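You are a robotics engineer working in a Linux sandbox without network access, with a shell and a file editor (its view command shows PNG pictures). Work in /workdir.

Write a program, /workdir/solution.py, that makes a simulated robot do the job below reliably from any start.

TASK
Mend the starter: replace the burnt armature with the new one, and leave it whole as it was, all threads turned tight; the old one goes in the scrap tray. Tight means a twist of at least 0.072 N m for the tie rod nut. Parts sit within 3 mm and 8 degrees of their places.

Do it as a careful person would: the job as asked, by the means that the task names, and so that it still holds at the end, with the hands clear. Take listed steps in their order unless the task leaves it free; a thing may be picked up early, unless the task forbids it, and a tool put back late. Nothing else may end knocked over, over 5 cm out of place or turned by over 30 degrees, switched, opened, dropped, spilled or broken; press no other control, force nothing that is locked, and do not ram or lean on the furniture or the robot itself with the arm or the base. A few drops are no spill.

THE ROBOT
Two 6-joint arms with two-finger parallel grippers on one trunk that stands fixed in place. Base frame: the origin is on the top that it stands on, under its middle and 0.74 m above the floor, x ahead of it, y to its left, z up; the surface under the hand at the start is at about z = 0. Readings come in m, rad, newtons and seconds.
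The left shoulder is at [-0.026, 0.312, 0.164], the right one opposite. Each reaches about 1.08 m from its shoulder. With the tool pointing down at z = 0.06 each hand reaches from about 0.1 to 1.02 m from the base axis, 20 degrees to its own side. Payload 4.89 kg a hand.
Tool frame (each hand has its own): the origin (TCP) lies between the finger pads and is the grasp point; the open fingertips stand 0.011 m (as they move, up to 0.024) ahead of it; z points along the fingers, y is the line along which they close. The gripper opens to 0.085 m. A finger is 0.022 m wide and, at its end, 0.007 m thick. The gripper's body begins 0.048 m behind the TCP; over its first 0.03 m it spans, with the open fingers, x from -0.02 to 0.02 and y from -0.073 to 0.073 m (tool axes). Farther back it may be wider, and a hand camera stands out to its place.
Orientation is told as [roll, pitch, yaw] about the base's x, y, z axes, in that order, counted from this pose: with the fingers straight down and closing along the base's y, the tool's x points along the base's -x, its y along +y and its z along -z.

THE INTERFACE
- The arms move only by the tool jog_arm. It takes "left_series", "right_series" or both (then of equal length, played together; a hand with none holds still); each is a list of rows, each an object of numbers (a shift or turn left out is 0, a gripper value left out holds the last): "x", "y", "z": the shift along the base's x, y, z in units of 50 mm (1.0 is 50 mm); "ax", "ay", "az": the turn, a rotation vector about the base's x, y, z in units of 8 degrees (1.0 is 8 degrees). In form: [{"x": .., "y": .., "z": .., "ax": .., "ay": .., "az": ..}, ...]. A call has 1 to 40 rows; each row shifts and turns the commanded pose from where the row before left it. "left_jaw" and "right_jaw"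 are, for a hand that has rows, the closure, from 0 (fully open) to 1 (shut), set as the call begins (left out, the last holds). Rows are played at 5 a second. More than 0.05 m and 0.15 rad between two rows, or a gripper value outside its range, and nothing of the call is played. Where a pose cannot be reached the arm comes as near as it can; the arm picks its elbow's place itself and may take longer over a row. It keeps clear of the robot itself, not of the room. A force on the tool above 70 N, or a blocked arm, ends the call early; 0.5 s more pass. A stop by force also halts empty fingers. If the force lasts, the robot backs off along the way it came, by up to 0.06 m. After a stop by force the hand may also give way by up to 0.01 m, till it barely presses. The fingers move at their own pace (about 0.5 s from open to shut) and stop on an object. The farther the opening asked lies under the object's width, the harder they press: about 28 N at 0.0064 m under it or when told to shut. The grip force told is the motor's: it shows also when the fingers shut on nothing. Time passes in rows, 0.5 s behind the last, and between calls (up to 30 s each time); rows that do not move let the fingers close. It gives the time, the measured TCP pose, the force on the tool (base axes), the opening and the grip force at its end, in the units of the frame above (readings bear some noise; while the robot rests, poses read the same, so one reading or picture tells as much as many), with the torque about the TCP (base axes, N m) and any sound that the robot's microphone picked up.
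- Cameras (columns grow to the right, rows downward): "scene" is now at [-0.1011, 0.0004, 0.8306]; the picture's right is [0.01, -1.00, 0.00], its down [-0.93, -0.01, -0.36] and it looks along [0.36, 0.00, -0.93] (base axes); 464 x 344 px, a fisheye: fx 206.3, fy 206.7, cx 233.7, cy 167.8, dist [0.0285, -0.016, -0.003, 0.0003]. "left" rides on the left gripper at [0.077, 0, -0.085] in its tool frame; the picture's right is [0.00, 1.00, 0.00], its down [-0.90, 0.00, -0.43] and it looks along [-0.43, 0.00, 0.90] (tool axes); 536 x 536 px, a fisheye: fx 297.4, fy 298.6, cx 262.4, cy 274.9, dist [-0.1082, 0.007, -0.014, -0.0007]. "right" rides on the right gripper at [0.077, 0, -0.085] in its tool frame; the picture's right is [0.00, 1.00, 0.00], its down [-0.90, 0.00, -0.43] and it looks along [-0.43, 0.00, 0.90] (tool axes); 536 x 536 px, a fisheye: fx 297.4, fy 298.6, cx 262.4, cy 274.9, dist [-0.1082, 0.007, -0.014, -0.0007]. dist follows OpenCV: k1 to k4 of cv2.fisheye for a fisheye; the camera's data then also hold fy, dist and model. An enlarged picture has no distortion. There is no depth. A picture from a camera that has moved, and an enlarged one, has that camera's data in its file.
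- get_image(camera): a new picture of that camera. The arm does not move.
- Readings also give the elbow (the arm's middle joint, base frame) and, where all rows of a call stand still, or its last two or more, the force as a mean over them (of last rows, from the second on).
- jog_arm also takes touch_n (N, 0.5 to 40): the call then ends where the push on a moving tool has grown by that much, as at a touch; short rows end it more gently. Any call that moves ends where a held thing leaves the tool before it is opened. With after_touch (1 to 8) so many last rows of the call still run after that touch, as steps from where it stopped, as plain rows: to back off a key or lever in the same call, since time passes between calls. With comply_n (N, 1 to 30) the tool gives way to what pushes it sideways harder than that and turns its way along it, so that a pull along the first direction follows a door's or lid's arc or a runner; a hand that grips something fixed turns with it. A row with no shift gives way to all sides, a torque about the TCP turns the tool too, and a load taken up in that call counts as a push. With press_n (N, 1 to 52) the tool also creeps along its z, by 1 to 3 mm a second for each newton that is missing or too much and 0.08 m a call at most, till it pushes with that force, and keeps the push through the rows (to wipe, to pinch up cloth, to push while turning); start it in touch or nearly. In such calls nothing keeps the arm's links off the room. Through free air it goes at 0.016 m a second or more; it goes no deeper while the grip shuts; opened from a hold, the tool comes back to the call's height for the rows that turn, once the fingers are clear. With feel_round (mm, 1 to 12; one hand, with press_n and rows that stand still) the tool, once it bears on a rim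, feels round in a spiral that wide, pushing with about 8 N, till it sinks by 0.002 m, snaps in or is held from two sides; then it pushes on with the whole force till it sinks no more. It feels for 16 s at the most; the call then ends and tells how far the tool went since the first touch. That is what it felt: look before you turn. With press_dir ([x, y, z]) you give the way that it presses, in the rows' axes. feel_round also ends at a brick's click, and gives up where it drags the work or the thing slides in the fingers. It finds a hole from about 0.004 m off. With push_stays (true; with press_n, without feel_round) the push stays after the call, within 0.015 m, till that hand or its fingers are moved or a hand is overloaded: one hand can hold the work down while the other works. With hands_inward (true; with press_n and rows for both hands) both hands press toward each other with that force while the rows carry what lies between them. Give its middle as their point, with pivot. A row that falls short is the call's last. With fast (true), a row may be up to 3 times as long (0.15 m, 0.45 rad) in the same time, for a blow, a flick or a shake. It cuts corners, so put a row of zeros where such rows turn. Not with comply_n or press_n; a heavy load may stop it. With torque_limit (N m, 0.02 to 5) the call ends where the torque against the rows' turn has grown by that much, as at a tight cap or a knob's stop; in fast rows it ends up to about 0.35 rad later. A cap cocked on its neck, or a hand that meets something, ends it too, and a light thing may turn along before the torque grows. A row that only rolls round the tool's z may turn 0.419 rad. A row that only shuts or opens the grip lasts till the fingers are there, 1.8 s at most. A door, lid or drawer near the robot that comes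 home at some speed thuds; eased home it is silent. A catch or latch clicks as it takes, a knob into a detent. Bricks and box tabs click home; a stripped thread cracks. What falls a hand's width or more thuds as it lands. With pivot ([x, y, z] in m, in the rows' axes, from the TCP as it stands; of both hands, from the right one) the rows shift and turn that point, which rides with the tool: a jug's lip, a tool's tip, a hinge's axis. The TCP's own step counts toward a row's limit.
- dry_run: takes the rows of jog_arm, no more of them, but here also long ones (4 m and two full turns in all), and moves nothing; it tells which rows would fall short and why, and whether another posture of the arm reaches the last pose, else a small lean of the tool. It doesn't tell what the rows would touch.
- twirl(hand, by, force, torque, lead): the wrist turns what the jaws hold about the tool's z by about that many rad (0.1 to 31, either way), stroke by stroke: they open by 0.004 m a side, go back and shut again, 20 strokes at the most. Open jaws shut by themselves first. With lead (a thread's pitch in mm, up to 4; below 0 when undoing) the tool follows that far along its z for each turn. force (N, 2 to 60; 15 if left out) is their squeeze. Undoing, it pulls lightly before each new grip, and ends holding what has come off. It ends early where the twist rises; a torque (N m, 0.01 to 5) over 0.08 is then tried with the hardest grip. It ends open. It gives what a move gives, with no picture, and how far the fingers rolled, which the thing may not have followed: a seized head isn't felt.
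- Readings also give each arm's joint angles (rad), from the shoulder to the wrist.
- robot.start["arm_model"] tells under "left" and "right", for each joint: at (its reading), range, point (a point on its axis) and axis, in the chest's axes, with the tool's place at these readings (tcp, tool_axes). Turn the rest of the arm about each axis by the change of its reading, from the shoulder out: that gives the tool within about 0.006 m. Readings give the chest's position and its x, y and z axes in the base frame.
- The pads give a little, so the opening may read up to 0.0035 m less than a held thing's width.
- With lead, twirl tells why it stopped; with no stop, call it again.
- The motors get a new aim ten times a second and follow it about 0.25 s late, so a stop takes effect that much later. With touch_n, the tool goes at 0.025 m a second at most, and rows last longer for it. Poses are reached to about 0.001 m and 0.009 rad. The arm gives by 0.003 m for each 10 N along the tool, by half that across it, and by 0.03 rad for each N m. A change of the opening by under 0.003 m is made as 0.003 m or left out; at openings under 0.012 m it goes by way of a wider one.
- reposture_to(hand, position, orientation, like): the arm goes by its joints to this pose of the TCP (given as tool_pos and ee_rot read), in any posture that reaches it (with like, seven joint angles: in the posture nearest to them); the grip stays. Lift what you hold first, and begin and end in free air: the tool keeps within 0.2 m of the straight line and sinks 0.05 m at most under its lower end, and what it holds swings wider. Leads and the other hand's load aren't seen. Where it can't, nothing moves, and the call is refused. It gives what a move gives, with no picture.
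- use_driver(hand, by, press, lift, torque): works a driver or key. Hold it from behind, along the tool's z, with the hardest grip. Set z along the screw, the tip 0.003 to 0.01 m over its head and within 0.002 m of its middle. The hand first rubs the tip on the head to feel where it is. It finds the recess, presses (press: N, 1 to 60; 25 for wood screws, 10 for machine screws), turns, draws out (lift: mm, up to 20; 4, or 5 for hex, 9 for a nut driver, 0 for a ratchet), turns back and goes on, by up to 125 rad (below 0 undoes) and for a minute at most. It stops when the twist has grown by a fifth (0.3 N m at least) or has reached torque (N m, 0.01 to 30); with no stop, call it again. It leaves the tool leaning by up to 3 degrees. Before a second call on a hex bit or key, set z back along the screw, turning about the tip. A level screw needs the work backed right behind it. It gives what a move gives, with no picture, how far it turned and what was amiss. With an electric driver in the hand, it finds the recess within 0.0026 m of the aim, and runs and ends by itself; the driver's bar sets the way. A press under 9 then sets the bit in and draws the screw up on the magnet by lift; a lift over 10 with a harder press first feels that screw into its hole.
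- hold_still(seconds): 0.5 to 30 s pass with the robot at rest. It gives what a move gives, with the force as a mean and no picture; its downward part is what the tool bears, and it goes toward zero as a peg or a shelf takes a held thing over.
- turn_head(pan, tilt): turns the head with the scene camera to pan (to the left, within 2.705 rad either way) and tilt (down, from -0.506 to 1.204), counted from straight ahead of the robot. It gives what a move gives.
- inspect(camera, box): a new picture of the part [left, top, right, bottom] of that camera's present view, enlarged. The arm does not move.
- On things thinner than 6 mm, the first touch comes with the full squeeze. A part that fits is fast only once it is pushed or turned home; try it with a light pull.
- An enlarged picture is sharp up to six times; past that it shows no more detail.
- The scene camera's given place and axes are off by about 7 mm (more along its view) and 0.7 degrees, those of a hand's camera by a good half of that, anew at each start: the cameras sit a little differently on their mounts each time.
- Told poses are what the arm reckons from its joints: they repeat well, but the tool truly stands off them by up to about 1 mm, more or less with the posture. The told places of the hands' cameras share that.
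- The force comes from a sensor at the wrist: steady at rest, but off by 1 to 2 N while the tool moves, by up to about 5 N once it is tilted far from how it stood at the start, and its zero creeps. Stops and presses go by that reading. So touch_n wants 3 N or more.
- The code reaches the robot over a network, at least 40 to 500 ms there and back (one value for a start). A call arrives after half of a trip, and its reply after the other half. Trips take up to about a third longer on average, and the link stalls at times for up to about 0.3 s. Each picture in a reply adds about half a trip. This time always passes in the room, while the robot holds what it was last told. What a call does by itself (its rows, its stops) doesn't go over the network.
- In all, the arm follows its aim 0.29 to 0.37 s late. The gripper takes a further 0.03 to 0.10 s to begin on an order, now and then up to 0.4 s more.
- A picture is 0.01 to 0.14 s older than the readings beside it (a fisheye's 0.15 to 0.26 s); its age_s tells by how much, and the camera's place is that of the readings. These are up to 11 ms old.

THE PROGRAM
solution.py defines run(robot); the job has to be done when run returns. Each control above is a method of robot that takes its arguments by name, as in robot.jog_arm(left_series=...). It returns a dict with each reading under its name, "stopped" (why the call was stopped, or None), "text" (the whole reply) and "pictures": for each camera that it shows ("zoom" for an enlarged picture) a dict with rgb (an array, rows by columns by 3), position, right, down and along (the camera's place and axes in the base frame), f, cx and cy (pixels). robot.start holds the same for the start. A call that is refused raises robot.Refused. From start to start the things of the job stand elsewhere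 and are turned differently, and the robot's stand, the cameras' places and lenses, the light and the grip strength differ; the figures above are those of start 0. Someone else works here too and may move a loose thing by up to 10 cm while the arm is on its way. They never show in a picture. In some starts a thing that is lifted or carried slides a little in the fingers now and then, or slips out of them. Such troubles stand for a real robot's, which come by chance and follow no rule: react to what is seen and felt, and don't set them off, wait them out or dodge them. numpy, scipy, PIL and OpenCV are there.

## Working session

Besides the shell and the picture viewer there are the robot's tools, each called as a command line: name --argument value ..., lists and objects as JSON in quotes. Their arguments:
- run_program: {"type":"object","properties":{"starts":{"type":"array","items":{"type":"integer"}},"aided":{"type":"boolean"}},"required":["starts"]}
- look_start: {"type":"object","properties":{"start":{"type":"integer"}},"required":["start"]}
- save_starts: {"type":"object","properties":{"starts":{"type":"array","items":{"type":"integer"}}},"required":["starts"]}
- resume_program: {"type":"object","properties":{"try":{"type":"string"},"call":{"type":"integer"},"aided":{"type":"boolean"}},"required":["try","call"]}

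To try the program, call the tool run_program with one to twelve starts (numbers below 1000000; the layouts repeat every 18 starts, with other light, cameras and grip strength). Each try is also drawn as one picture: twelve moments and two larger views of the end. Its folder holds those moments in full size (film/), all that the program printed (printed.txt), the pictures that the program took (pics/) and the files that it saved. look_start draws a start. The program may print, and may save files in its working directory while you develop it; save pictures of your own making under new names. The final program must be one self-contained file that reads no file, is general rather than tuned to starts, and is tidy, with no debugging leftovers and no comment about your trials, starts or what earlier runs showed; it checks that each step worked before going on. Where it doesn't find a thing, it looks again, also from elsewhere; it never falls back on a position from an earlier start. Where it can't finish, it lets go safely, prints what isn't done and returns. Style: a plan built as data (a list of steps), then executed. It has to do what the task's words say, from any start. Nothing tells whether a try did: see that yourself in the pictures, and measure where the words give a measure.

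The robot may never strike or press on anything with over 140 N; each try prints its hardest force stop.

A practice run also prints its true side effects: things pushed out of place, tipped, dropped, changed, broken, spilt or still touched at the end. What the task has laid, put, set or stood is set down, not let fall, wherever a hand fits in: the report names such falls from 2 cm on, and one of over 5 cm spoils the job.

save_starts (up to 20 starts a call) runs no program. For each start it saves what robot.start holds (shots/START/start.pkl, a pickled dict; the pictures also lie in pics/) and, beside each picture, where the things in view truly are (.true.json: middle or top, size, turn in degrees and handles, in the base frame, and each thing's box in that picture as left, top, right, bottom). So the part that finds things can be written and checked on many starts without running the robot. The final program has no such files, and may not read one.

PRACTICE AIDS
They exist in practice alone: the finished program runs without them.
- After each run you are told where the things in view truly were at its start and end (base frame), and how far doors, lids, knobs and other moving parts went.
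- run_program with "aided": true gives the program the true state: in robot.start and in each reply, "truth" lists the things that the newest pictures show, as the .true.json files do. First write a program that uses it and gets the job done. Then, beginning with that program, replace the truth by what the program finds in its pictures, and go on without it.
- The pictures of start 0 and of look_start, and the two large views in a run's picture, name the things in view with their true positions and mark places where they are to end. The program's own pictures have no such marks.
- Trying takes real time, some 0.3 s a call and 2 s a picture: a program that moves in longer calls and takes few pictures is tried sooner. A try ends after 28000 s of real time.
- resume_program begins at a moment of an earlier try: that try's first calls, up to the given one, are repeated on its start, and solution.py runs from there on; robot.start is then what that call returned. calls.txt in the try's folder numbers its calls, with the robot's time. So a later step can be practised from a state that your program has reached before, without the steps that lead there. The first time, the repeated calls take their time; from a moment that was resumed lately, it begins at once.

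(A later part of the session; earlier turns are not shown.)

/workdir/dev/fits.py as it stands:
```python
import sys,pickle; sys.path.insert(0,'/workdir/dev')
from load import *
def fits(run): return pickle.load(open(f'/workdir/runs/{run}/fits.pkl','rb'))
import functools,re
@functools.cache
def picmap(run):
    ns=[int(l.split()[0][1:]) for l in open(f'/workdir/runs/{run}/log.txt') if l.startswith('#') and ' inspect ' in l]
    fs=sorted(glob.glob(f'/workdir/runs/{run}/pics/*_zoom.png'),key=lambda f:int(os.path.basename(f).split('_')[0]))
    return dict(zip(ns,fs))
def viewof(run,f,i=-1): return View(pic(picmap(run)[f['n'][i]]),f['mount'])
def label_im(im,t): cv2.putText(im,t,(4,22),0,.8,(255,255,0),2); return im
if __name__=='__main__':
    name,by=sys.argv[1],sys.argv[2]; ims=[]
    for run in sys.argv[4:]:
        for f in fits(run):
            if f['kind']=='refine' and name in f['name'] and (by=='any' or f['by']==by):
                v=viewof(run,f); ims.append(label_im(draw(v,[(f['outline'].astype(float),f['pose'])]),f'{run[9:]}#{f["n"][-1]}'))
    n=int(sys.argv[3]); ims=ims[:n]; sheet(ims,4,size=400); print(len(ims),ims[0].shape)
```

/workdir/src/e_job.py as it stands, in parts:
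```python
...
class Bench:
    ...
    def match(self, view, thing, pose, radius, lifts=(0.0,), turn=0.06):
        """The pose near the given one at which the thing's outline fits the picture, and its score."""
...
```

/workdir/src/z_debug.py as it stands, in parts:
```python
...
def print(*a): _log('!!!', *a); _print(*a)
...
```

```bash
cd /workdir && sed -n '449,545p' runs/022_start52/log.txt | grep -v 'picture<\|hold_still sec\|   search' | cut -c1-250
```

```text
=== STEP fit ['brush plate']
#355 t891 travel<look<examine jog_arm series=9 [308.1 -351.5 186.2 y-23.8 l0.2] F[-0.9, -0.5, -0.7] Mz0.04 w0.0352 g0.0
   refine brush plate [235.1 -319.7 15.0 y154.1 l180.0]  
#359 t894 travel<look<examine jog_arm series=1 [306.6 -355.0 186.3 y-25.9 l0.4] F[-0.7, 0.2, -0.9] Mz0.02 w0.0352 g0.0
   refine brush plate [234.3 -319.6 15.0 y162.3 l180.0]  
#363 t896 travel<look<examine jog_arm series=2 [311.0 -344.0 184.9 y-17.7 l0.1] F[-0.4, -1.1, -1.1] Mz0.02 w0.0352 g0.0
   refine brush plate [235.2 -319.7 15.0 y166.4 l180.0]  
#367 t899 travel<look<examine jog_arm series=1 [312.3 -338.6 187.0 y-13.6 l0.0] F[-0.4, -0.9, -0.5] Mz0.03 w0.0352 g0.1
   refine brush plate [235.1 -319.8 15.0 y164.4 l180.0]  
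#371 t902 travel<sight<take jog_arm series=3,ht_jaw=0.106 [239.6 -320.8 180.5 y-15.8 l19.6] F[-0.7, -0.3, -0.9] Mz0.0 w0.0763 g0.0
#372 t903 travel<sight<take jog_arm series=3 [239.5 -320.4 65.6 y-15.8 l20.3] F[-0.4, -0.9, -1.1] Mz-0.01 w0.0763 g0.0
   refine brush plate [234.6 -320.2 12.0 y162.1 l180.0]  
#376 t905 line_up<straddle<take jog_arm series=1 [238.7 -321.5 62.3 y-17.7 l20.1] F[-0.5, -0.6, -0.6] Mz-0.01 w0.0763 g0.1
#377 t908 straddle<take<stand_up jog_arm series=12,ouch_n=5 [238.5 -321.3 27.5 y-17.7 l20.1] F[-0.3, -0.8, -0.5] Mz-0.03 w0.0763 g0.0
#378 t911 jaws<grasp<take<stand_up jog_arm series=3,ht_jaw=1.0 [241.5 -322.3 34.3 y-17.6 l19.7] F[0.1, -0.9, 21.5] Mz-0.05 w0.0431 g29.0
!!! fit: the jaws missed the brush plate
#379 t912 recover hold_still econds=1 [241.5 -322.3 34.4 y-17.6 l19.7] F[0.5, -0.8, 21.9] Mz-0.03 w0.0431 g28.4
#380 t915 jaws<recover jog_arm series=3,ht_jaw=0.375 [241.5 -322.0 34.5 y-17.6 l19.5] F[-0.3, -1.5, -1.0] Mz-0.06 w0.0528 g0.1
#381 t918 recover jog_arm series=15 [238.6 -321.6 174.6 y-17.6 l20.0] F[-0.3, -0.3, -0.9] Mz-0.01 w0.0528 g0.0
!!! fit: the right arm fell short
#382 t920 recover hold_still econds=1 [238.8 -321.7 174.6 y-17.6 l20.0] F[-0.5, -0.6, -0.9] Mz-0.02 w0.0528 g0.0
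#383 t921 jaws<recover jog_arm series=3,ht_jaw=0.261 [238.8 -321.7 174.5 y-17.6 l20.0] F[-0.5, -0.2, -1.2] Mz0.0 w0.0627 g0.2
#384 t922 recover jog_arm series=1 [238.8 -321.6 181.1 y-17.6 l20.0] F[-0.5, -1.4, -0.7] Mz-0.05 w0.0627 g0.1
#386 t924 travel<look<hunt jog_arm series=4 [314.5 -319.6 270.4 y0.0 l0.5] F[-0.3, -0.4, -1.7] Mz0.02 w0.0627 g0.1
#390 t934 travel<look<examine jog_arm series=3 [319.8 -330.2 185.3 y-7.2 l0.2] F[-0.3, -0.6, -0.9] Mz0.04 w0.0627 g0.2
   refine brush plate [240.5 -320.7 15.0 y88.9 l180.0]  
#394 t938 travel<look<examine jog_arm series=1 [320.3 -322.7 186.0 y-1.5 l0.1] F[0.2, -0.6, -1.4] Mz0.03 w0.0627 g0.0
   refine brush plate [240.6 -320.5 15.0 y82.7 l180.0]  
#398 t940 travel<look<examine jog_arm series=1 [320.1 -330.8 186.3 y-7.2 l0.3] F[-0.1, 0.1, -0.8] Mz0.03 w0.0627 g0.2
   refine brush plate [239.8 -320.6 15.0 y88.8 l180.0]  
#402 t943 travel<look<examine jog_arm series=1 [320.3 -322.3 186.2 y-1.1 l0.2] F[-0.2, -1.3, -0.6] Mz0.03 w0.0627 g0.0
   refine brush plate [240.5 -320.7 15.0 y90.9 l180.0]  
#406 t948 travel<sight<take jog_arm series=13,ht_jaw=0.106 [240.5 -315.4 180.6 y90.9 l19.9] F[0.1, -0.5, -1.4] Mz0.02 w0.0759 g0.0
#407 t949 travel<sight<take jog_arm series=3 [240.3 -316.6 65.8 y90.7 l20.1] F[-0.5, 0.0, -0.4] Mz0.06 w0.0759 g0.0
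   refine brush plate [239.9 -321.4 12.0 y86.6 l180.0]  
#411 t951 line_up<straddle<take jog_arm series=1 [240.8 -316.6 62.6 y86.5 l19.8] F[0.0, 0.0, -0.2] Mz0.03 w0.0759 g0.1
#412 t952 line_up<straddle<take jog_arm series=1 [240.2 -317.4 61.6 y86.8 l19.9] F[-0.5, -0.1, 0.0] Mz0.05 w0.0759 g0.0
#413 t953 line_up<straddle<take jog_arm series=1 [240.2 -317.4 61.6 y86.8 l19.9] F[-0.4, -0.3, 0.1] Mz0.05 w0.0759 g0.0
#414 t956 straddle<take<stand_up jog_arm series=12,ouch_n=5 [239.5 -316.8 27.6 y86.8 l19.9] F[-0.7, -0.4, -0.3] Mz0.06 w0.0759 g0.0
#415 t957 line_up<straddle<take jog_arm series=1 [240.6 -317.5 27.6 y86.8 l19.9] F[-0.5, -0.9, -0.2] Mz0.05 w0.0759 g0.1
#416 t958 line_up<straddle<take jog_arm series=1 [240.5 -317.5 27.5 y86.8 l19.9] F[-0.8, -0.8, 0.0] Mz0.06 w0.0759 g0.0
#417 t961 jaws<grasp<take<stand_up jog_arm series=3,ht_jaw=1.0 [241.1 -315.1 34.2 y86.9 l19.6] F[-4.8, 2.5, 22.1] Mz0.02 w0.0431 g31.5
!!! fit: the jaws missed the brush plate
#418 t962 recover hold_still econds=1 [241.2 -315.2 34.2 y86.9 l19.6] F[-4.8, 2.4, 21.9] Mz0.04 w0.0431 g31.0
#419 t965 jaws<recover jog_arm series=3,ht_jaw=0.375 [242.6 -314.1 36.7 y87.0 l19.6] F[-0.2, -0.7, -0.5] Mz0.01 w0.0537 g0.1
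#420 t969 recover jog_arm series=15 [239.8 -316.9 171.5 y86.5 l19.9] F[-0.7, -0.6, -1.2] Mz0.06 w0.0537 g0.1
!!! fit: the right arm fell short
#421 t970 recover hold_still econds=1 [239.8 -317.0 171.2 y86.5 l19.9] F[-0.3, -1.0, -1.0] Mz0.03 w0.0537 g0.0
#422 t972 jaws<recover jog_arm series=3,ht_jaw=0.251 [239.8 -317.1 171.2 y86.5 l19.9] F[-0.8, -0.8, -1.2] Mz0.06 w0.0636 g0.0
#423 t973 recover jog_arm series=1 [239.8 -317.1 180.7 y86.5 l19.9] F[0.1, -0.8, -1.1] Mz0.01 w0.0636 g0.0
#425 t976 travel<look<hunt jog_arm series=12 [320.5 -322.1 269.9 y0.2 l0.2] F[-0.6, -0.8, -1.2] Mz0.02 w0.0636 g0.0
```

```bash
cd /workdir && awk '/STEP fit .*new arm/,0' runs/022_start44/log.txt | grep -v 'picture<\|hold_still sec\|   search' | cut -c1-200 | head -120
```

```text
=== STEP fit ['new armature']
#277 t768 travel<look<hunt jog_arm series=19 [351.4 -196.8 269.5 y-44.8 l0.4] F[0.0, -0.1, -0.2] Mz0.0 w0.0368 g0.0
#281 t772 travel<look<examine jog_arm series=3 [388.7 -203.9 185.8 y-47.6 l0.3] F[-0.2, -0.3, -0.2] Mz0.01 w0.0368 g0.1
   refine new armature [388.8 -148.3 17.0 y176.6 l90.0]  
   refine new armature [388.8 -148.3 17.0 y176.7 l90.0]  
   refine new armature [388.8 -148.2 17.0 y176.7 l90.0]  
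#291 t781 travel<sight<turn_over jog_arm series=8,ft_jaw=0.318 [326.1 -145.0 181.6 y-3.4 l34.9] F[-0.5, 0.5, 0.7] Mz-0.05 w0.0588 g0.1
#292 t783 travel<sight<turn_over jog_arm series=3 [325.9 -144.5 66.9 y-3.3 l34.9] F[-0.4, 0.7, 0.7] Mz-0.06 w0.0584 g0.0
   refine new armature [389.5 -148.2 20.0 y176.7 l90.0]  
#296 t786 line_up<straddle<turn_over jog_arm series=1 [326.9 -145.0 69.9 y-3.3 l34.9] F[0.0, 0.4, 0.4] Mz-0.04 w0.0588 g0.0
#297 t789 straddle<turn_over<stand_up jog_arm series=12,ouch_n=5 [326.9 -145.3 35.0 y-3.3 l34.9] F[0.0, 0.6, 0.3] Mz-0.07 w0.0584 g0.1
#298 t790 line_up<straddle<turn_over jog_arm series=1 [327.3 -144.4 34.8 y-3.3 l34.9] F[-0.1, 0.5, 0.3] Mz-0.04 w0.0584 g0.0
#299 t791 line_up<straddle<turn_over jog_arm series=1 [326.0 -144.6 34.8 y-3.3 l34.9] F[0.1, 0.8, 0.7] Mz-0.09 w0.0588 g0.1
#300 t792 line_up<straddle<turn_over jog_arm series=1 [327.0 -144.5 35.7 y-3.3 l34.9] F[-0.1, 0.6, 0.5] Mz-0.06 w0.0588 g0.1
#301 t793 jaws<grasp<turn_over<stand_up jog_arm series=3,ft_jaw=1.0 [326.5 -144.3 35.8 y-3.0 l34.9] F[-0.1, 0.8, 0.6] Mz-0.09 w0.0396 g21.5
#302 t797 grasp<turn_over<stand_up jog_arm series=17,ouch_n=10.4 [326.8 -144.7 101.9 y-3.1 l34.7] F[-0.2, 0.7, -4.5] Mz-0.06 w0.0396 g22.2
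#303 t801 turn_over<stand_up<fit jog_arm series=13 [349.0 -146.1 98.1 y-3.4 l54.6] F[-2.5, 0.9, -5.9] Mz0.14 w0.0396 g21.8
#304 t810 lower<turn_over<stand_up jog_arm series=40,ouch_n=9.4 [349.3 -145.9 62.0 y-3.2 l55.0] F[-2.2, 0.2, -4.5] Mz0.1 w0.0396 g21.8 STOP stopped in row 40 (left hand): the force on the tool changed
#305 t811 jaws<release<turn_over<stand_up jog_arm series=3,ft_jaw=0.369 [349.3 -145.9 61.9 y-3.2 l55.0] F[-2.2, 0.5, -1.5] Mz0.09 w0.0532 g0.0
#306 t814 release<turn_over<stand_up jog_arm series=12 [349.1 -145.9 180.8 y-3.2 l55.0] F[-2.6, 0.6, -1.8] Mz0.09 w0.0532 g0.0
#308 t817 travel<look<hunt jog_arm series=10 [390.1 -201.6 269.9 y-45.0 l0.3] F[0.2, -0.4, -0.1] Mz-0.01 w0.0532 g0.0
#312 t822 travel<look<examine jog_arm series=3 [389.2 -201.5 185.9 y-45.0 l0.2] F[-0.1, -0.6, 0.3] Mz0.02 w0.0532 g0.1
   refine new armature [332.9 -146.3 -0.0 y-45.0 l0.0]  
#316 t826 travel<look<hunt jog_arm series=3 [389.8 -201.3 269.5 y-44.9 l0.2] F[-0.4, -0.7, 0.2] Mz0.0 w0.0532 g0.1
#320 t837 travel<look<examine jog_arm series=3 [468.7 -173.1 186.2 y-45.0 l0.2] F[0.0, -0.3, 0.3] Mz0.02 w0.0532 g0.2
   refine new armature [473.8 -107.5 24.0 y-173.1 l90.0]  
#323 t842 use<overview<find jog_arm series=3 [468.8 -173.2 276.4 y-45.0 l0.3] F[-0.3, -0.9, -0.3] Mz0.0 w0.0532 g0.1
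#324 t845 use<overview<find jog_arm series=10 [349.5 149.9 400.7 y-0.2 l0.3] F[0.2, -0.8, -0.1] Mz0.0 w0.0532 g0.1
#325 t846 overview<find<stand_up<fit turn_head pan=-0.9,tilt=1.1 [349.6 149.8 400.7 y-0.3 l0.2] F[0.3, -0.6, -0.3] Mz0.0 w0.0532 g0.1
#326 t0 overview<find<stand_up<fit get_image camera=scene
#327 t0 overview<find<stand_up<fit inspect camera=scene,box=[101, 83, 287, 269]
#329 t850 travel<look<hunt jog_arm series=10 [400.7 -210.4 269.2 y-45.0 l0.4] F[0.0, -0.6, 0.0] Mz-0.01 w0.0532 g0.1
#333 t854 travel<look<hunt jog_arm series=4 [540.3 -210.0 269.9 y-45.0 l0.2] F[-0.2, -0.3, -0.3] Mz-0.01 w0.0532 g0.2
#337 t858 travel<look<hunt jog_arm series=5 [400.7 -70.8 269.8 y-44.9 l0.2] F[0.0, -0.6, -0.1] Mz0.01 w0.0532 g0.1
#341 t863 travel<look<hunt jog_arm series=5 [261.4 -210.4 269.9 y-45.4 l0.2] F[-0.2, -0.5, -0.5] Mz0.0 w0.0532 g0.1
#345 t868 travel<look<hunt jog_arm series=5 [400.4 -350.6 269.9 y-44.9 l0.2] F[-0.2, -0.4, -0.1] Mz0.0 w0.0532 g0.2
#349 t871 travel<look<examine jog_arm series=1 [398.8 -345.7 270.2 y-44.9 l0.2] F[0.3, -0.7, -0.4] Mz0.01 w0.0532 g0.0
#350 t873 travel<look<examine jog_arm series=7 [354.3 -364.2 186.0 y-90.0 l0.4] F[-0.3, -0.4, 0.2] Mz0.0 w0.0532 g0.0
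   refine starter [355.1 -284.9 0.0 y89.8 l0.0]  
#354 t877 travel<look<examine jog_arm series=7 [389.1 -203.0 186.2 y-45.4 l0.4] F[-0.4, -0.5, 0.0] Mz0.0 w0.0532 g0.1
   refine new armature [333.2 -146.0 0.0 y-45.0 l0.0]  
#358 t880 travel<sight<take jog_arm series=3,ft_jaw=0.529 [333.1 -146.1 181.2 y-45.0 l0.2] F[0.3, -0.6, -0.3] Mz0.02 w0.0405 g0.0
#359 t881 travel<sight<take jog_arm series=1 [333.0 -145.9 145.2 y-45.0 l0.0] F[-0.4, -0.3, 0.4] Mz0.0 w0.0405 g0.1
   refine new armature [333.2 -145.8 0.0 y-45.0 l0.0]  
#363 t886 straddle<take<fit jog_arm series=12,ouch_n=5 [333.3 -146.2 110.9 y-45.0 l0.1] F[-0.2, -0.5, 0.2] Mz0.01 w0.0405 g0.1
#364 t887 line_up<straddle<take jog_arm series=1 [333.3 -146.2 110.8 y-45.0 l0.1] F[-0.2, -0.7, 0.2] Mz0.01 w0.0405 g0.0
#365 t889 jaws<grasp<take<fit jog_arm series=3,ft_jaw=0.858 [333.8 -145.8 110.8 y-45.0 l0.1] F[-0.2, -0.4, 2.7] Mz0.01 w0.0216 g19.2
#366 t898 grasp<take<fit jog_arm series=40,ouch_n=10.4 [333.6 -145.0 266.4 y-45.0 l0.1] F[0.3, -0.2, -5.4] Mz-0.02 w0.0216 g19.8
#368 t900 travel<insert<fit jog_arm series=7 [355.0 -285.8 267.7 y-90.4 l0.2] F[0.0, 0.0, -4.7] Mz0.02 w0.0216 g19.3
   refine held new armature [355.2 -284.8 251.6 y-90.4 l0.2] slip [-1.0 0.2 2.9 y0.0 l0.3] 
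   HOLD [-0.6 0.0 -110.8 y-0.0 l0.1] -> [-1.2 0.2 -107.9 y0.0 l0.2]
#373 t904 line_up<descend<insert jog_arm series=1 [355.6 -286.8 267.7 y-90.4 l0.2] F[-0.1, -0.1, -5.0] Mz0.01 w0.0216 g20.2
#374 t905 line_up<descend<insert jog_arm series=1 [354.2 -286.8 267.8 y-90.4 l0.2] F[0.0, -0.1, -4.5] Mz0.0 w0.0216 g20.1
#375 t906 line_up<descend<insert jog_arm series=1 [355.0 -286.1 267.6 y-90.4 l0.2] F[0.1, -0.2, -4.4] Mz0.01 w0.0216 g19.5
#376 t911 descend<insert<fit jog_arm series=22,ouch_n=9.4 [355.2 -286.5 179.8 y-89.9 l0.2] F[0.3, 0.1, -5.2] Mz-0.01 w0.0216 g19.9
#377 t912 line_up<insert<fit jog_arm series=1 [355.2 -286.5 179.7 y-89.9 l0.2] F[0.3, -0.1, -5.2] Mz-0.02 w0.0216 g20.0
#378 t913 line_up<insert<fit jog_arm series=1 [354.5 -285.6 180.3 y-89.9 l0.2] F[0.3, -0.3, -4.7] Mz0.0 w0.0216 g19.9
#379 t922 lower<insert<fit jog_arm series=40,ouch_n=9.4 [354.4 -285.2 140.0 y-89.9 l0.2] F[-0.5, -0.4, -5.0] Mz0.02 w0.0216 g19.5
#380 t927 lower<insert<fit jog_arm series=34,ouch_n=9.4 [354.8 -285.6 123.7 y-89.9 l0.2] F[0.3, -0.5, -1.9] Mz0.02 w0.0216 g19.8 STOP stopped in row 22 (left hand): the force on the tool changed by as
#381 t930 insert<fit jog_arm series=15 [354.4 -285.1 178.9 y-89.9 l0.2] F[0.4, -0.4, -5.0] Mz0.0 w0.0216 g20.5
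   refine held new armature [354.5 -283.3 161.4 y-89.9 l0.2] slip [-1.9 0.0 0.5 y-0.0 l0.3] 
#384 t933 line_up<insert<fit jog_arm series=1 [355.0 -285.7 179.7 y-89.9 l0.2] F[0.2, -0.6, -5.0] Mz0.01 w0.0216 g19.2
#385 t942 lower<insert<fit jog_arm series=40,ouch_n=9.4 [355.2 -286.1 139.7 y-89.9 l0.2] F[-0.2, -0.3, -4.8] Mz0.02 w0.0216 g19.8
#386 t947 lower<insert<fit jog_arm series=33,ouch_n=9.4 [355.3 -286.0 123.9 y-89.9 l0.3] F[0.1, -0.5, -1.7] Mz0.0 w0.0216 g20.2 STOP stopped in row 22 (left hand): the force on the tool changed by as 
#387 t951 insert<fit jog_arm series=15 [355.1 -285.7 179.4 y-89.9 l0.2] F[0.2, -0.6, -5.2] Mz0.0 w0.0216 g19.8
   refine held new armature [355.1 -284.3 161.1 y-89.9 l0.3] slip [-1.5 -0.1 0.3 y-0.0 l0.1] 
#390 t953 line_up<insert<fit jog_arm series=1 [355.1 -285.7 179.3 y-89.9 l0.2] F[0.3, 0.0, -5.2] Mz0.0 w0.0216 g20.7
#391 t954 line_up<insert<fit jog_arm series=1 [354.4 -285.0 179.7 y-89.9 l0.2] F[0.2, -0.5, -4.8] Mz-0.01 w0.0216 g20.1
#392 t963 lower<insert<fit jog_arm series=40,ouch_n=9.4 [354.4 -284.9 140.1 y-89.9 l0.2] F[0.3, -0.2, -4.7] Mz-0.01 w0.0216 g19.7
#393 t968 lower<insert<fit jog_arm series=33,ouch_n=9.4 [354.7 -285.2 123.7 y-89.9 l0.3] F[-0.2, -0.5, -1.6] Mz0.02 w0.0216 g20.1 STOP stopped in row 22 (left hand): the force on the tool changed by a
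#394 t972 insert<fit jog_arm series=15 [354.3 -284.8 179.4 y-89.9 l0.2] F[-0.3, -0.4, -4.9] Mz0.01 w0.0216 g19.2
   refine held new armature [354.5 -284.8 160.2 y-89.9 l0.4] slip [-0.1 0.1 -0.7 y-0.0 l0.6] 
#397 t974 line_up<insert<fit jog_arm series=1 [354.3 -284.8 179.4 y-89.9 l0.2] F[-0.4, -0.3, -5.1] Mz0.0 w0.0216 g19.7
#398 t983 lower<insert<fit jog_arm series=40,ouch_n=9.4 [354.3 -284.7 139.6 y-89.9 l0.2] F[0.0, -0.6, -4.9] Mz0.02 w0.0216 g20.1
#399 t988 lower<insert<fit jog_arm series=33,ouch_n=9.4 [354.7 -285.3 123.9 y-89.9 l0.3] F[0.1, -1.2, -2.0] Mz0.02 w0.0216 g19.8 STOP stopped in row 22 (left hand): the force on the tool changed by as
#400 t992 insert<fit jog_arm series=15 [354.4 -284.7 179.1 y-89.9 l0.2] F[0.0, -0.2, -5.0] Mz-0.02 w0.0216 g19.2
   refine held new armature [354.5 -284.9 159.3 y-89.9 l0.3] slip [0.0 0.1 -1.2 y-0.0 l0.5] 
#403 t995 line_up<insert<fit jog_arm series=1 [353.7 -285.5 179.3 y-89.9 l0.2] F[-0.1, -0.3, -5.6] Mz0.01 w0.0216 g19.7
#404 t996 line_up<insert<fit jog_arm series=1 [353.7 -285.5 179.7 y-89.9 l0.2] F[-0.5, -0.4, -5.1] Mz0.0 w0.0216 g19.7
#405 t1004 lower<insert<fit jog_arm series=40,ouch_n=9.4 [354.1 -286.1 140.0 y-89.9 l0.2] F[0.3, -0.2, -4.8] Mz0.03 w0.0216 g19.6
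#406 t1010 lower<insert<fit jog_arm series=33,ouch_n=9.4 [354.2 -286.0 123.8 y-89.9 l0.2] F[-0.3, -0.8, -2.2] Mz0.01 w0.0216 g19.7 STOP stopped in row 23 (left hand): the force on the tool changed by 
#407 t1013 insert<fit jog_arm series=15 [354.0 -285.6 179.3 y-89.9 l0.2] F[0.3, -0.4, -5.5] Mz-0.02 w0.0216 g19.3
   refine held new armature [354.1 -285.6 159.6 y-89.9 l0.5] slip [-0.1 -0.0 -1.2 y-0.0 l0.7] 
#410 t1016 line_up<insert<fit jog_arm series=1 [353.4 -286.3 179.7 y-89.9 l0.2] F[-0.1, -0.1, -5.2] Mz-0.01 w0.0216 g19.4
#411 t1017 line_up<insert<fit jog_arm series=1 [354.7 -286.6 179.3 y-89.9 l0.2] F[-0.4, -0.2, -5.3] Mz0.01 w0.0216 g19.8
#412 t1018 line_up<insert<fit jog_arm series=1 [354.4 -286.6 179.8 y-89.9 l0.2] F[-0.2, -0.1, -5.5] Mz0.0 w0.0216 g18.9
#413 t1027 lower<insert<fit jog_arm series=40,ouch_n=9.4 [354.2 -286.6 139.9 y-89.9 l0.2] F[0.2, -0.6, -4.3] Mz0.01 w0.0216 g19.8
#414 t1032 lower<insert<fit jog_arm series=33,ouch_n=9.4 [354.5 -286.3 123.7 y-89.9 l0.2] F[0.2, -0.8, -2.0] Mz-0.02 w0.0216 g19.2 STOP stopped in row 22 (left hand): the force on the tool changed by 
#415 t1036 insert<fit jog_arm series=15 [353.7 -286.4 179.4 y-89.9 l0.2] F[0.1, -0.2, -5.5] Mz-0.01 w0.0216 g18.9
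   refine held new armature [353.9 -285.5 160.6 y-89.9 l0.6] slip [-0.9 0.1 -0.2 y-0.0 l0.7] 
#418 t1038 line_up<insert<fit jog_arm series=1 [354.5 -287.3 179.6 y-89.9 l0.2] F[0.2, -0.2, -5.0] Mz0.0 w0.0216 g19.7
#419 t1039 line_up<insert<fit jog_arm series=1 [355.4 -286.5 179.9 y-89.9 l0.2] F[0.0, -0.1, -5.2] Mz-0.02 w0.0216 g19.5
#420 t1048 lower<insert<fit jog_arm series=40,ouch_n=9.4 [355.2 -286.5 139.6 y-89.9 l0.2] F[-0.2, -0.2, -4.6] Mz0.02 w0.0216 g19.8
#421 t1053 lower<insert<fit jog_arm series=33,ouch_n=9.4 [355.3 -286.4 124.0 y-89.9 l0.2] F[0.0, 0.2, -1.8] Mz0.0 w0.0216 g19.6 STOP stopped in row 22 (left hand): the force on the tool changed by as 
#422 t1057 insert<fit jog_arm series=14 [355.1 -286.1 180.1 y-89.9 l0.2] F[-0.6, -0.6, -5.1] Mz-0.02 w0.0216 g19.5
   refine held new armature [355.3 -284.8 161.8 y-89.9 l0.4] slip [-1.5 0.2 0.8 y-0.0 l0.5] 
#425 t1059 line_up<insert<fit jog_arm series=1 [355.9 -285.5 180.1 y-89.9 l0.2] F[-0.5, 0.0, -5.0] Mz0.0 w0.0216 g20.4
#426 t1060 line_up<insert<fit jog_arm series=1 [356.5 -286.6 179.7 y-89.9 l0.2] F[-0.4, -0.1, -4.8] Mz0.0 w0.0216 g19.6
#427 t1061 line_up<insert<fit jog_arm series=1 [356.4 -286.6 180.0 y-89.9 l0.2] F[-0.5, 0.1, -4.8] Mz-0.01 w0.0216 g19.9
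#428 t1062 line_up<insert<fit jog_arm series=1 [356.5 -285.0 180.3 y-89.9 l0.2] F[-0.3, -0.2, -4.7] Mz0.01 w0.0216 g19.8
#429 t1063 line_up<insert<fit jog_arm series=1 [355.9 -285.8 179.3 y-89.9 l0.2] F[-0.1, -0.5, -4.9] Mz0.0 w0.0216 g19.7
#430 t1072 lower<insert<fit jog_arm series=40,ouch_n=9.4 [355.8 -285.4 139.6 y-89.9 l0.2] F[-1.0, -0.4, -4.4] Mz0.01 w0.0216 g19.8
#431 t1077 lower<insert<fit jog_arm series=33,ouch_n=9.4 [355.5 -285.4 124.0 y-89.9 l0.4] F[-0.2, -0.4, -2.2] Mz0.02 w0.0216 g19.8 STOP stopped in row 22 (left hand): the force on the tool changed by 
#432 t1081 insert<fit jog_arm series=14 [355.6 -285.6 179.7 y-89.9 l0.4] F[0.3, -0.5, -5.1] Mz-0.01 w0.0216 g19.7
   refine held new armature [355.8 -284.4 162.0 y-89.9 l0.4] slip [-1.3 0.0 0.9 y-0.0 l0.1] 
#435 t1083 line_up<insert<fit jog_arm series=1 [355.6 -285.7 179.6 y-89.9 l0.4] F[0.2, -0.6, -5.1] Mz-0.01 w0.0216 g19.6
#436 t1084 line_up<insert<fit jog_arm series=1 [355.8 -284.1 180.2 y-89.9 l0.4] F[0.3, -0.5, -5.5] Mz-0.02 w0.0216 g19.2
#437 t1085 line_up<insert<fit jog_arm series=1 [354.9 -284.8 179.7 y-89.9 l0.4] F[-0.3, -0.2, -5.3] Mz-0.01 w0.0216 g19.8
#438 t1094 lower<insert<fit jog_arm series=40,ouch_n=9.4 [354.9 -284.8 140.2 y-89.9 l0.4] F[0.5, -1.1, -4.6] Mz0.0 w0.0216 g19.4
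#439 t1099 lower<insert<fit jog_arm series=33,ouch_n=9.4 [355.2 -285.3 123.9 y-89.9 l0.4] F[-0.2, -0.8, -2.4] Mz0.0 w0.0216 g19.5 STOP stopped in row 22 (left hand): the force on the tool changed by a
#440 t1103 insert<fit jog_arm series=15 [355.1 -284.7 179.5 y-89.9 l0.4] F[0.1, -0.3, -5.2] Mz-0.02 w0.0216 g19.5
   refine held new armature [355.1 -283.7 160.5 y-89.9 l0.5] slip [-1.0 -0.2 -0.4 y-0.0 l0.4] 
#443 t1105 line_up<insert<fit jog_arm series=1 [355.1 -284.8 179.4 y-89.9 l0.4] F[-0.4, -0.3, -5.2] Mz-0.01 w0.0216 g19.8
#444 t1106 line_up<insert<fit jog_arm series=1 [353.8 -284.6 180.0 y-89.9 l0.4] F[-0.4, -0.1, -5.2] Mz-0.02 w0.0216 g20.3
#445 t1115 lower<insert<fit jog_arm series=40,ouch_n=9.4 [354.3 -284.5 139.9 y-89.9 l0.4] F[0.1, -0.2, -4.6] Mz0.0 w0.0216 g19.0
#446 t1120 lower<insert<fit jog_arm series=34,ouch_n=9.4 [354.3 -285.0 123.9 y-89.9 l0.4] F[0.2, -1.4, -2.4] Mz0.01 w0.0216 g19.5 STOP stopped in row 22 (left hand): the force on the tool changed by a
#447 t1124 insert<fit jog_arm series=15 [354.1 -284.1 179.5 y-89.9 l0.4] F[0.1, -0.5, -5.4] Mz-0.02 w0.0216 g19.7
   refine held new armature [354.1 -283.6 160.1 y-89.9 l1.0] slip [-0.6 -0.1 -0.8 y-0.0 l0.9] 
#450 t1127 line_up<insert<fit jog_arm series=1 [353.3 -284.6 179.9 y-89.9 l0.4] F[0.2, -0.4, -5.5] Mz-0.01 w0.0216 g19.5
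#451 t1128 line_up<insert<fit jog_arm series=1 [352.8 -285.0 179.4 y-89.9 l0.4] F[-0.2, -0.1, -5.6] Mz0.01 w0.0216 g19.8
```

```bash
cd /workdir && grep -n 'search new armature\|^#.*inspect\|!!!' runs/022_start44/log.txt | sed -n '/#27[89]/,$p' | awk '/inspect/{n=$1} /search/{print n,$0} /!!!/{print}' | sed 's/^[0-9]*:#/#/; s/ [0-9]*: *search new armature//; s/cpu.*//' | awk '$NF>0.3 || /!!!/' | head -70; cat dev/o.py
```

```text
#279 r70 [339.7 -149.8 0.0 y-44.7 l0.0] score 0.33 
#279 r70 [387.9 -145.2 20.0 y178.7 l90.0] score 0.45 
#279 r3 [389.3 -147.0 17.0 y177.6 l90.0] score 0.59 
#283 r8 [389.2 -147.8 20.0 y176.7 l90.0] score 0.64 
#283 r1 [388.5 -147.8 17.0 y176.7 l90.0] score 0.65 
#283 r8 [335.0 -194.7 27.0 y87.5 l90.0] score 0.36 
#283 r1 [335.0 -194.7 27.0 y87.5 l90.0] score 0.35 
#286 r8 [388.8 -148.3 17.0 y176.6 l90.0] score 0.71 
#289 r8 [388.8 -148.3 17.0 y176.7 l90.0] score 0.72 
#294 r2 [388.1 -148.2 21.0 y176.7 l90.0] score 0.55 
#310 r70 [334.0 -146.0 0.0 y-45.0 l0.0] score 0.72 
#310 r3 [332.6 -145.3 -3.0 y-45.0 l0.0] score 0.45 
#310 r70 [317.3 -193.4 20.0 y68.7 l90.0] score 0.35 
#314 r8 [332.6 -146.3 -0.0 y-45.0 l0.0] score 0.49 
#314 r1 [332.6 -146.3 -0.0 y-45.0 l0.0] score 0.42 
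#314 r8 [332.6 -145.3 7.0 y-45.0 l0.0] score 0.41 
#314 r1 [333.3 -146.0 4.0 y-45.0 l0.0] score 0.39 
#318 r70 [339.3 -145.0 0.0 y-45.0 l0.0] score 0.45 
#318 r70 [331.8 -97.0 20.0 y-85.1 l90.0] score 0.33 
#318 r70 [411.1 -116.2 0.0 y-45.0 l0.0] score 0.44 
#318 r3 [411.8 -116.2 -3.0 y-45.0 l0.0] score 0.33 
#318 r70 [438.6 -164.0 20.0 y82.5 l90.0] score 0.33 
#318 r70 [393.1 -36.9 20.0 y-53.0 l90.0] score 0.33 
#318 r70 [198.4 -130.6 0.0 y-45.0 l0.0] score 0.33 
#318 r70 [330.4 -182.6 20.0 y-98.8 l90.0] score 0.31 
#318 r70 [321.9 -227.4 0.0 y-45.0 l0.0] score 0.58 
#318 r70 [350.4 -133.0 20.0 y-89.6 l90.0] score 0.32 
#322 r1 [473.4 -107.3 23.0 y-172.6 l90.0] score 0.31 
#322 r8 [473.5 -108.4 27.0 y-173.8 l90.0] score 0.31 
#322 r1 [473.5 -108.4 24.0 y-173.8 l90.0] score 0.31 
#331 r70 [340.6 -146.0 0.0 y-44.9 l0.0] score 0.49 
#331 r70 [336.0 -97.9 20.0 y-94.2 l90.0] score 0.35 
#335 r70 [346.2 -146.0 0.0 y-44.9 l0.0] score 0.49 
#335 r70 [324.7 -194.2 20.0 y91.6 l90.0] score 0.35 
#339 r70 [336.0 -109.9 20.0 y-94.2 l90.0] score 0.32 
#343 r70 [330.7 -98.0 20.0 y-85.1 l90.0] score 0.34 
#347 r70 [334.9 -157.3 0.0 y-44.9 l0.0] score 0.56 
#356 r8 [332.9 -146.3 0.0 y-45.0 l0.0] score 0.44 
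#361 r2 [333.2 -145.3 1.0 y-45.0 l0.0] score 0.40 
613:!!! fit: the new armature does not go home
#504 r70 [264.2 -197.8 0.0 y-45.0 l0.0] score 0.38 
#504 r70 [284.6 -154.3 20.0 y-126.3 l90.0] score 0.56 
#504 r3 [284.4 -155.8 17.0 y-125.1 l90.0] score 0.70 
#508 r8 [285.1 -155.3 20.0 y-126.0 l90.0] score 0.66 
#508 r1 [285.1 -155.3 17.0 y-126.0 l90.0] score 0.63 
#508 r8 [284.6 -154.6 27.0 y-122.9 l90.0] score 0.43 
#508 r1 [284.6 -154.6 24.0 y-122.9 l90.0] score 0.41 
#511 r8 [285.1 -155.4 17.0 y-125.9 l90.0] score 0.66 
#514 r8 [285.2 -155.5 17.0 y-126.0 l90.0] score 0.67 
#519 r2 [285.2 -155.5 17.0 y-125.9 l90.0] score 0.66 
#535 r70 [254.9 -204.0 0.0 y-45.2 l0.0] score 0.44 
#535 r3 [252.1 -203.3 -3.0 y-45.2 l0.0] score 0.41 
#535 r70 [208.1 -179.8 20.0 y-30.1 l90.0] score 0.38 
#543 r70 [211.4 -178.8 20.0 y-34.6 l90.0] score 0.31 
#543 r70 [313.3 -235.4 0.0 y-44.8 l0.0] score 0.38 
#543 r70 [189.7 -138.7 0.0 y-44.8 l0.0] score 0.49 
#543 r3 [189.7 -139.4 3.0 y-44.8 l0.0] score 0.33 
#543 r70 [138.1 -118.4 20.0 y-25.5 l90.0] score 0.32 
#543 r70 [313.4 -234.2 0.0 y-44.8 l0.0] score 0.68 
#543 r70 [267.0 -191.8 20.0 y-89.6 l90.0] score 0.42 
#560 r70 [264.2 -204.0 0.0 y-45.2 l0.0] score 0.41 
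#568 r70 [314.0 -204.3 20.0 y178.7 l90.0] score 0.34 
#572 r70 [218.9 -228.4 20.0 y59.6 l90.0] score 0.31 
#572 r3 [215.4 -228.8 23.0 y56.1 l90.0] score 0.34 
764:!!! fit: the new armature is not to be seen
#583 r70 [254.9 -204.0 0.0 y-44.9 l0.0] score 0.42 
#583 r3 [252.1 -203.3 -3.0 y-44.9 l0.0] score 0.43 
#583 r70 [208.1 -179.8 20.0 y-30.1 l90.0] score 0.34 
#591 r70 [256.2 -208.9 0.0 y-44.9 l0.0] score 0.35 
#591 r70 [313.7 -234.8 0.0 y-44.9 l0.0] score 0.38 
# pictures with the fitted outline: size run:n,n ...
import sys; sys.path.insert(0,'/workdir/dev')
from fits import *
ims=[]
for a in sys.argv[3:]:
    run,ns=a.split(':'); F=fits(run)
    for n in ns.split(','):
        raw=n.endswith('r'); n=int(n.rstrip('r')); v=View(pic(picmap(run)[n])); fs=[f for f in F if f['n'][-1]==n and f['outline'] is not None]; items=[]
        if fs and not raw: v.mount=fs[-1]['mount']; items=[(fs[-1]['outline'].astype(float),fs[-1]['pose'])]
        ims.append(label_im(draw(v,items),f'{run[9:]}#{n}'))
sheet(ims,int(sys.argv[2]),size=int(sys.argv[1]))
```

```bash
cd /workdir && python3 dev/o.py 400 3 022_start44:310r,314,361,372,535r,583r; ls /tmp/m.png
```

```text
/tmp/m.png
```

View /tmp/m.png

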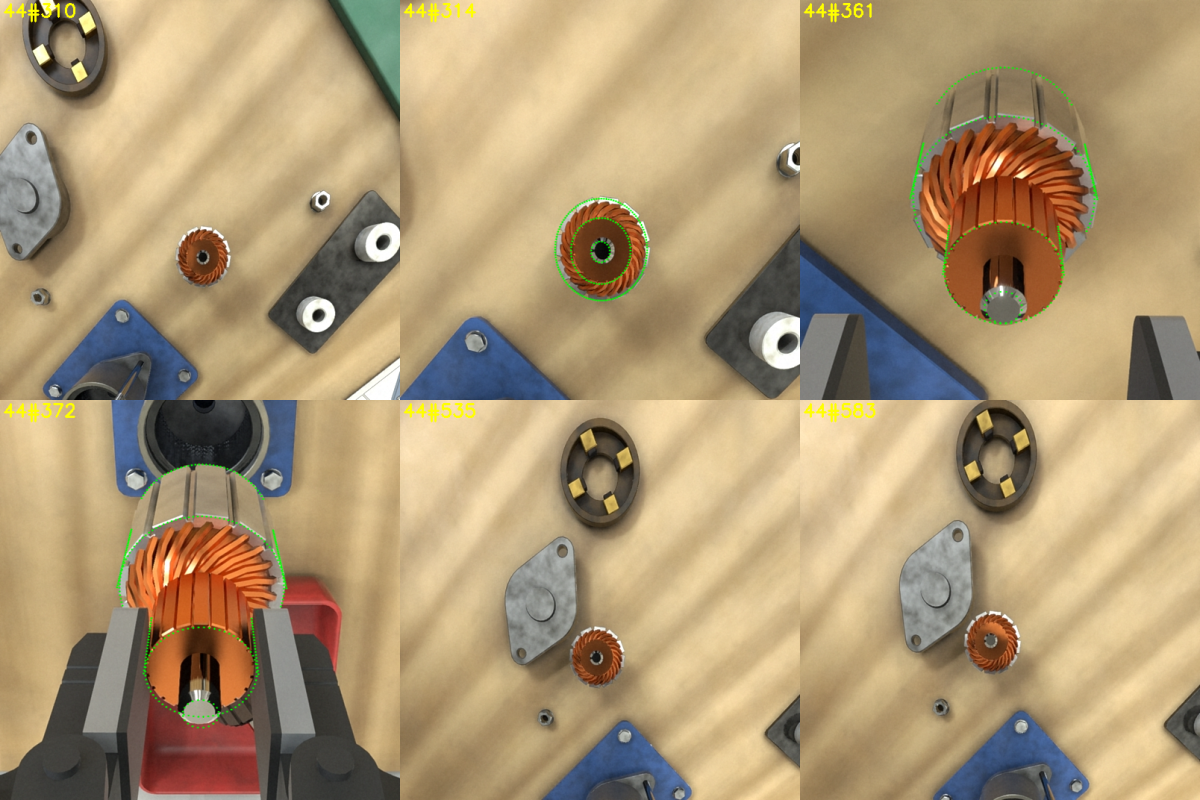

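```bash
cd /workdir && sed -n '605,700p' runs/022_start44/log.txt | grep -v 'picture<\|hold_still sec' | grep -v 'score 0.[012]' | cut -c1-190; python3 - <<'EOF'
import glob,re
for f in sorted(glob.glob('/workdir/runs/0[12]*/log.txt')):
    if int(f.split('/')[3][:3])<17: continue
    o=[]
    for l in open(f):
        m=re.match(r'   search (new|burnt) armature r(8|2) \[\S+ \S+ (\S+) \S+ l0.0\] score (\S+)',l)
        if m and abs(float(m[3]))<7: o.append(('' if m[2]=='8' else 'h')+m[4][1:])
    print(f.split('/')[3][1:].replace('_start','/'),' '.join(o[:5]),end=' | ')
EOF
```

```text
#477 t1205 line_up<insert<fit jog_arm series=1 [355.9 -289.8 178.2 y-90.3 l0.9] F[-0.1, -0.4, -4.8] Mz-0.02 w0.0216 g19.5
#478 t1213 lower<insert<fit jog_arm series=40,ouch_n=9.4 [355.6 -289.3 147.1 y-90.3 l1.0] F[-0.9, 0.5, -2.4] Mz-0.01 w0.0216 g19.8 STOP stopped in row 37 (left hand): the force on the tool c
#479 t1215 insert<fit jog_arm series=8 [356.0 -289.8 178.1 y-90.3 l1.0] F[-0.4, -0.8, -5.3] Mz-0.02 w0.0216 g19.3
   refine held new armature [355.9 -293.5 155.5 y-90.3 l1.2] slip [3.4 0.1 -3.9 y0.0 l0.2] 
   search held new armature r0 [356.0 -290.1 159.6 y-90.3 l1.0] score 0.39 cpu 0.0
   search held new armature r0 [355.9 -293.5 155.5 y-90.3 l1.2] score 0.47 cpu 0.0
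!!! fit: the new armature does not go home
#482 t1218 recover hold_still econds=1 [355.9 -289.7 177.9 y-90.3 l1.0] F[-0.2, -0.4, -5.4] Mz-0.02 w0.0216 g20.1
#483 t1221 recover jog_arm series=9 [355.9 -289.7 268.4 y-90.3 l1.0] F[-0.3, -0.6, -5.1] Mz-0.02 w0.0216 g19.8
#486 t1223 travel<look<bare_site jog_arm series=5 [330.2 -258.1 273.0 y-57.7 l0.2] F[0.0, -0.3, -5.3] Mz-0.01 w0.0216 g20.0
#489 t1226 travel<descend<put_down jog_arm series=3 [289.6 -192.7 267.1 y-57.7 l0.9] F[-0.4, -0.5, -4.5] Mz0.01 w0.0216 g19.4
   refine held new armature [290.8 -194.7 243.3 y-57.7 l0.3] slip [1.9 -0.1 -5.3 y0.1 l1.1] 
   search held new armature r0 [289.8 -193.0 248.6 y-57.7 l0.9] score 0.45 cpu 0.0
   search held new armature r0 [290.8 -194.7 243.3 y-57.7 l0.3] score 0.47 cpu 0.0
#492 t1228 line_up<descend<put_down jog_arm series=1 [290.1 -193.7 267.6 y-57.8 l0.8] F[0.0, -0.4, -4.6] Mz0.01 w0.0216 g19.8
#493 t1236 descend<put_down<set_aside jog_arm series=36,ouch_n=9.4 [290.2 -193.6 127.4 y-57.3 l0.9] F[-0.5, -0.5, -4.7] Mz0.02 w0.0216 g19.3
#494 t1241 lower<put_down<set_aside jog_arm series=35,ouch_n=9.4 [290.3 -193.7 111.8 y-57.3 l0.8] F[0.0, -0.3, -2.0] Mz-0.01 w0.0216 g19.6 STOP stopped in row 22 (left hand): the force on th
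#495 t1243 jaws<release<put_down<set_aside jog_arm series=3,ft_jaw=0.581 [290.3 -193.7 111.8 y-57.3 l0.8] F[0.3, 0.0, -0.1] Mz-0.02 w0.0351 g0.0
#496 t1245 release<put_down<set_aside jog_arm series=7 [289.7 -193.2 181.0 y-57.3 l0.9] F[-0.3, -0.4, -0.2] Mz-0.01 w0.0351 g0.0
#498 t1246 travel<look<examine jog_arm series=2 [332.4 -257.5 185.8 y-57.3 l0.4] F[-0.2, 0.0, -0.6] Mz0.0 w0.0351 g0.1
   refine new armature [290.7 -184.1 0.0 y-57.3 l0.0]  
#502 t1249 travel<look<hunt jog_arm series=3 [345.0 -247.1 270.2 y-45.0 l0.2] F[0.0, -0.4, -0.3] Mz-0.02 w0.0351 g0.1
   search new armature r70 [264.2 -197.8 0.0 y-45.0 l0.0] score 0.38 cpu 0.1
   search new armature r70 [284.6 -154.3 20.0 y-126.3 l90.0] score 0.56 cpu 0.9
   search new armature r3 [284.4 -155.8 17.0 y-125.1 l90.0] score 0.70 cpu 0.0
#506 t1254 travel<look<examine jog_arm series=5 [266.8 -278.5 185.9 y-79.9 l0.3] F[-0.3, -0.2, 0.2] Mz-0.01 w0.0351 g0.1
   search new armature r8 [285.1 -155.3 20.0 y-126.0 l90.0] score 0.66 cpu 0.8
   search new armature r1 [285.1 -155.3 17.0 y-126.0 l90.0] score 0.63 cpu 0.0
   search new armature r8 [284.6 -154.6 27.0 y-122.9 l90.0] score 0.43 cpu 0.8
   search new armature r1 [284.6 -154.6 24.0 y-122.9 l90.0] score 0.41 cpu 0.0
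   refine new armature [285.1 -155.4 17.0 y-125.9 l90.0]  
   search new armature r8 [285.1 -155.4 17.0 y-125.9 l90.0] score 0.66 cpu 0.2
   refine new armature [285.2 -155.5 17.0 y-126.0 l90.0]  
   search new armature r8 [285.2 -155.5 17.0 y-126.0 l90.0] score 0.67 cpu 0.2
   refine new armature [285.2 -155.5 17.0 y-125.9 l90.0]  
#516 t1263 travel<sight<turn_over jog_arm series=8,ft_jaw=0.318 [248.1 -206.9 181.5 y-125.9 l35.1] F[0.2, 0.2, 1.1] Mz0.04 w0.0584 g0.1
#517 t1265 travel<sight<turn_over jog_arm series=3 [247.5 -205.6 66.7 y-125.9 l35.1] F[0.7, 0.4, 1.2] Mz0.06 w0.0584 g0.0
   search new armature r2 [285.2 -155.5 17.0 y-125.9 l90.0] score 0.66 cpu 0.2
   refine new armature [285.4 -155.4 20.0 y-126.1 l90.0]  
#521 t1267 line_up<straddle<turn_over jog_arm series=1 [249.0 -205.9 70.1 y-126.0 l35.0] F[0.2, 0.4, 0.8] Mz0.01 w0.0584 g0.0
#522 t1268 line_up<straddle<turn_over jog_arm series=1 [247.9 -206.5 70.0 y-126.0 l35.0] F[0.4, 0.3, 1.1] Mz0.03 w0.0584 g0.1
#523 t1271 straddle<turn_over<stand_up jog_arm series=12,ouch_n=5 [247.8 -205.9 35.0 y-126.0 l35.0] F[0.4, 0.8, 1.4] Mz0.03 w0.0584 g0.1
#524 t1272 line_up<straddle<turn_over jog_arm series=1 [247.8 -205.9 35.2 y-126.0 l35.0] F[0.3, 0.8, 1.5] Mz0.01 w0.0584 g0.0
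#525 t1273 line_up<straddle<turn_over jog_arm series=1 [248.6 -206.7 35.0 y-126.0 l35.0] F[0.6, 0.1, 1.5] Mz0.07 w0.0584 g0.1
#526 t1275 jaws<grasp<turn_over<stand_up jog_arm series=3,ft_jaw=1.0 [248.3 -206.8 35.1 y-125.9 l35.0] F[0.6, 0.2, 1.1] Mz0.06 w0.0405 g21.4
#527 t1279 grasp<turn_over<stand_up jog_arm series=17,ouch_n=10.4 [248.3 -206.4 103.4 y-125.9 l34.9] F[0.4, 0.6, -4.4] Mz0.03 w0.0405 g21.7
#528 t1282 turn_over<stand_up<fit jog_arm series=13 [261.9 -188.7 98.1 y-125.8 l54.8] F[-2.8, 1.4, -7.0] Mz0.34 w0.0405 g21.3
#529 t1291 lower<turn_over<stand_up jog_arm series=40,ouch_n=9.4 [261.9 -188.6 62.2 y-126.0 l55.4] F[-2.9, 1.7, -4.5] Mz0.4 w0.0405 g22.0 STOP stopped in row 40 (left hand): the force on the
#530 t1293 jaws<release<turn_over<stand_up jog_arm series=3,ft_jaw=0.359 [261.8 -188.6 62.3 y-126.1 l54.9] F[-3.2, 1.3, -2.0] Mz0.34 w0.0547 g0.0
#531 t1296 release<turn_over<stand_up jog_arm series=12 [261.4 -188.1 181.4 y-126.0 l54.9] F[-3.0, 1.3, -2.8] Mz0.34 w0.0547 g0.0
#533 t1300 travel<look<hunt jog_arm series=14 [308.8 -258.2 269.6 y-45.2 l0.3] F[-0.2, -0.4, 0.0] Mz-0.02 w0.0547 g0.1
   search new armature r70 [254.9 -204.0 0.0 y-45.2 l0.0] score 0.44 cpu 0.1
   search new armature r3 [252.1 -203.3 -3.0 y-45.2 l0.0] score 0.41 cpu 0.0
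   search new armature r70 [208.1 -179.8 20.0 y-30.1 l90.0] score 0.38 cpu 1.0
#537 t1304 travel<look<examine jog_arm series=3 [309.0 -260.5 185.4 y-45.2 l0.4] F[0.1, 0.0, 0.1] Mz0.01 w0.0547 g0.1
   refine new armature [251.7 -203.7 -3.0 y-45.2 l0.0]  
#541 t1309 travel<look<hunt jog_arm series=3 [309.1 -257.2 270.2 y-44.8 l0.4] F[0.1, -0.1, -0.2] Mz0.0 w0.0547 g0.1
   search new armature r70 [211.4 -178.8 20.0 y-34.6 l90.0] score 0.31 cpu 1.0
   search new armature r70 [313.3 -235.4 0.0 y-44.8 l0.0] score 0.38 cpu 0.1
17/1 .66 .61 h.47 | 17/13 .45 .30 .43 h.38 .46 | 17/14 .53 .47 h.41 | 17/17 .45 .45 h.45 | 17/2 .42 .10 .10 .39 .44 | 17/3 .54 .49 h.40 | 17/6 .56 .47 h.46 | 17/9 .63 h.62 .63 h.63 .04 | 18/0 .43 .23 .41 .50 h.41 | 18/12 .53 .55 h.40 | 18/4 .57 .53 .47 h.39 | 18/5 .48 .48 h.48 | 18/7 .41 .43 .47 .39 .48 | 18/8 .29 .50 .44 h.39 | 19/10 .56 .49 h.40 | 19/13 .48 .43 h.38 | 19/16  | 19/2 .45 .44 h.41 | 19/3 .52 .49 h.40 | 19/7 .42 .49 .40 .41 .13 | 20/1 .63 .59 h.44 | 20/11  | 20/14 .52 .46 h.43 | 20/15 .63 .54 h.45 | 20/16 .47 .44 h.46 | 20/17 .44 .42 .45 h.43 | 21/17  | 22/36 .40 .41 .49 h.42 | 22/40 .58 | 22/41 .52 .48 h.46 | 22/44 .28 .49 .16 .44 h.40 | 22/45 .55 .48 h.40 | 22/47 .44 .39 .44 h.48 | 22/52 .51 .49 h.45 | 22/53 .47 .46 h.45 | 
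```

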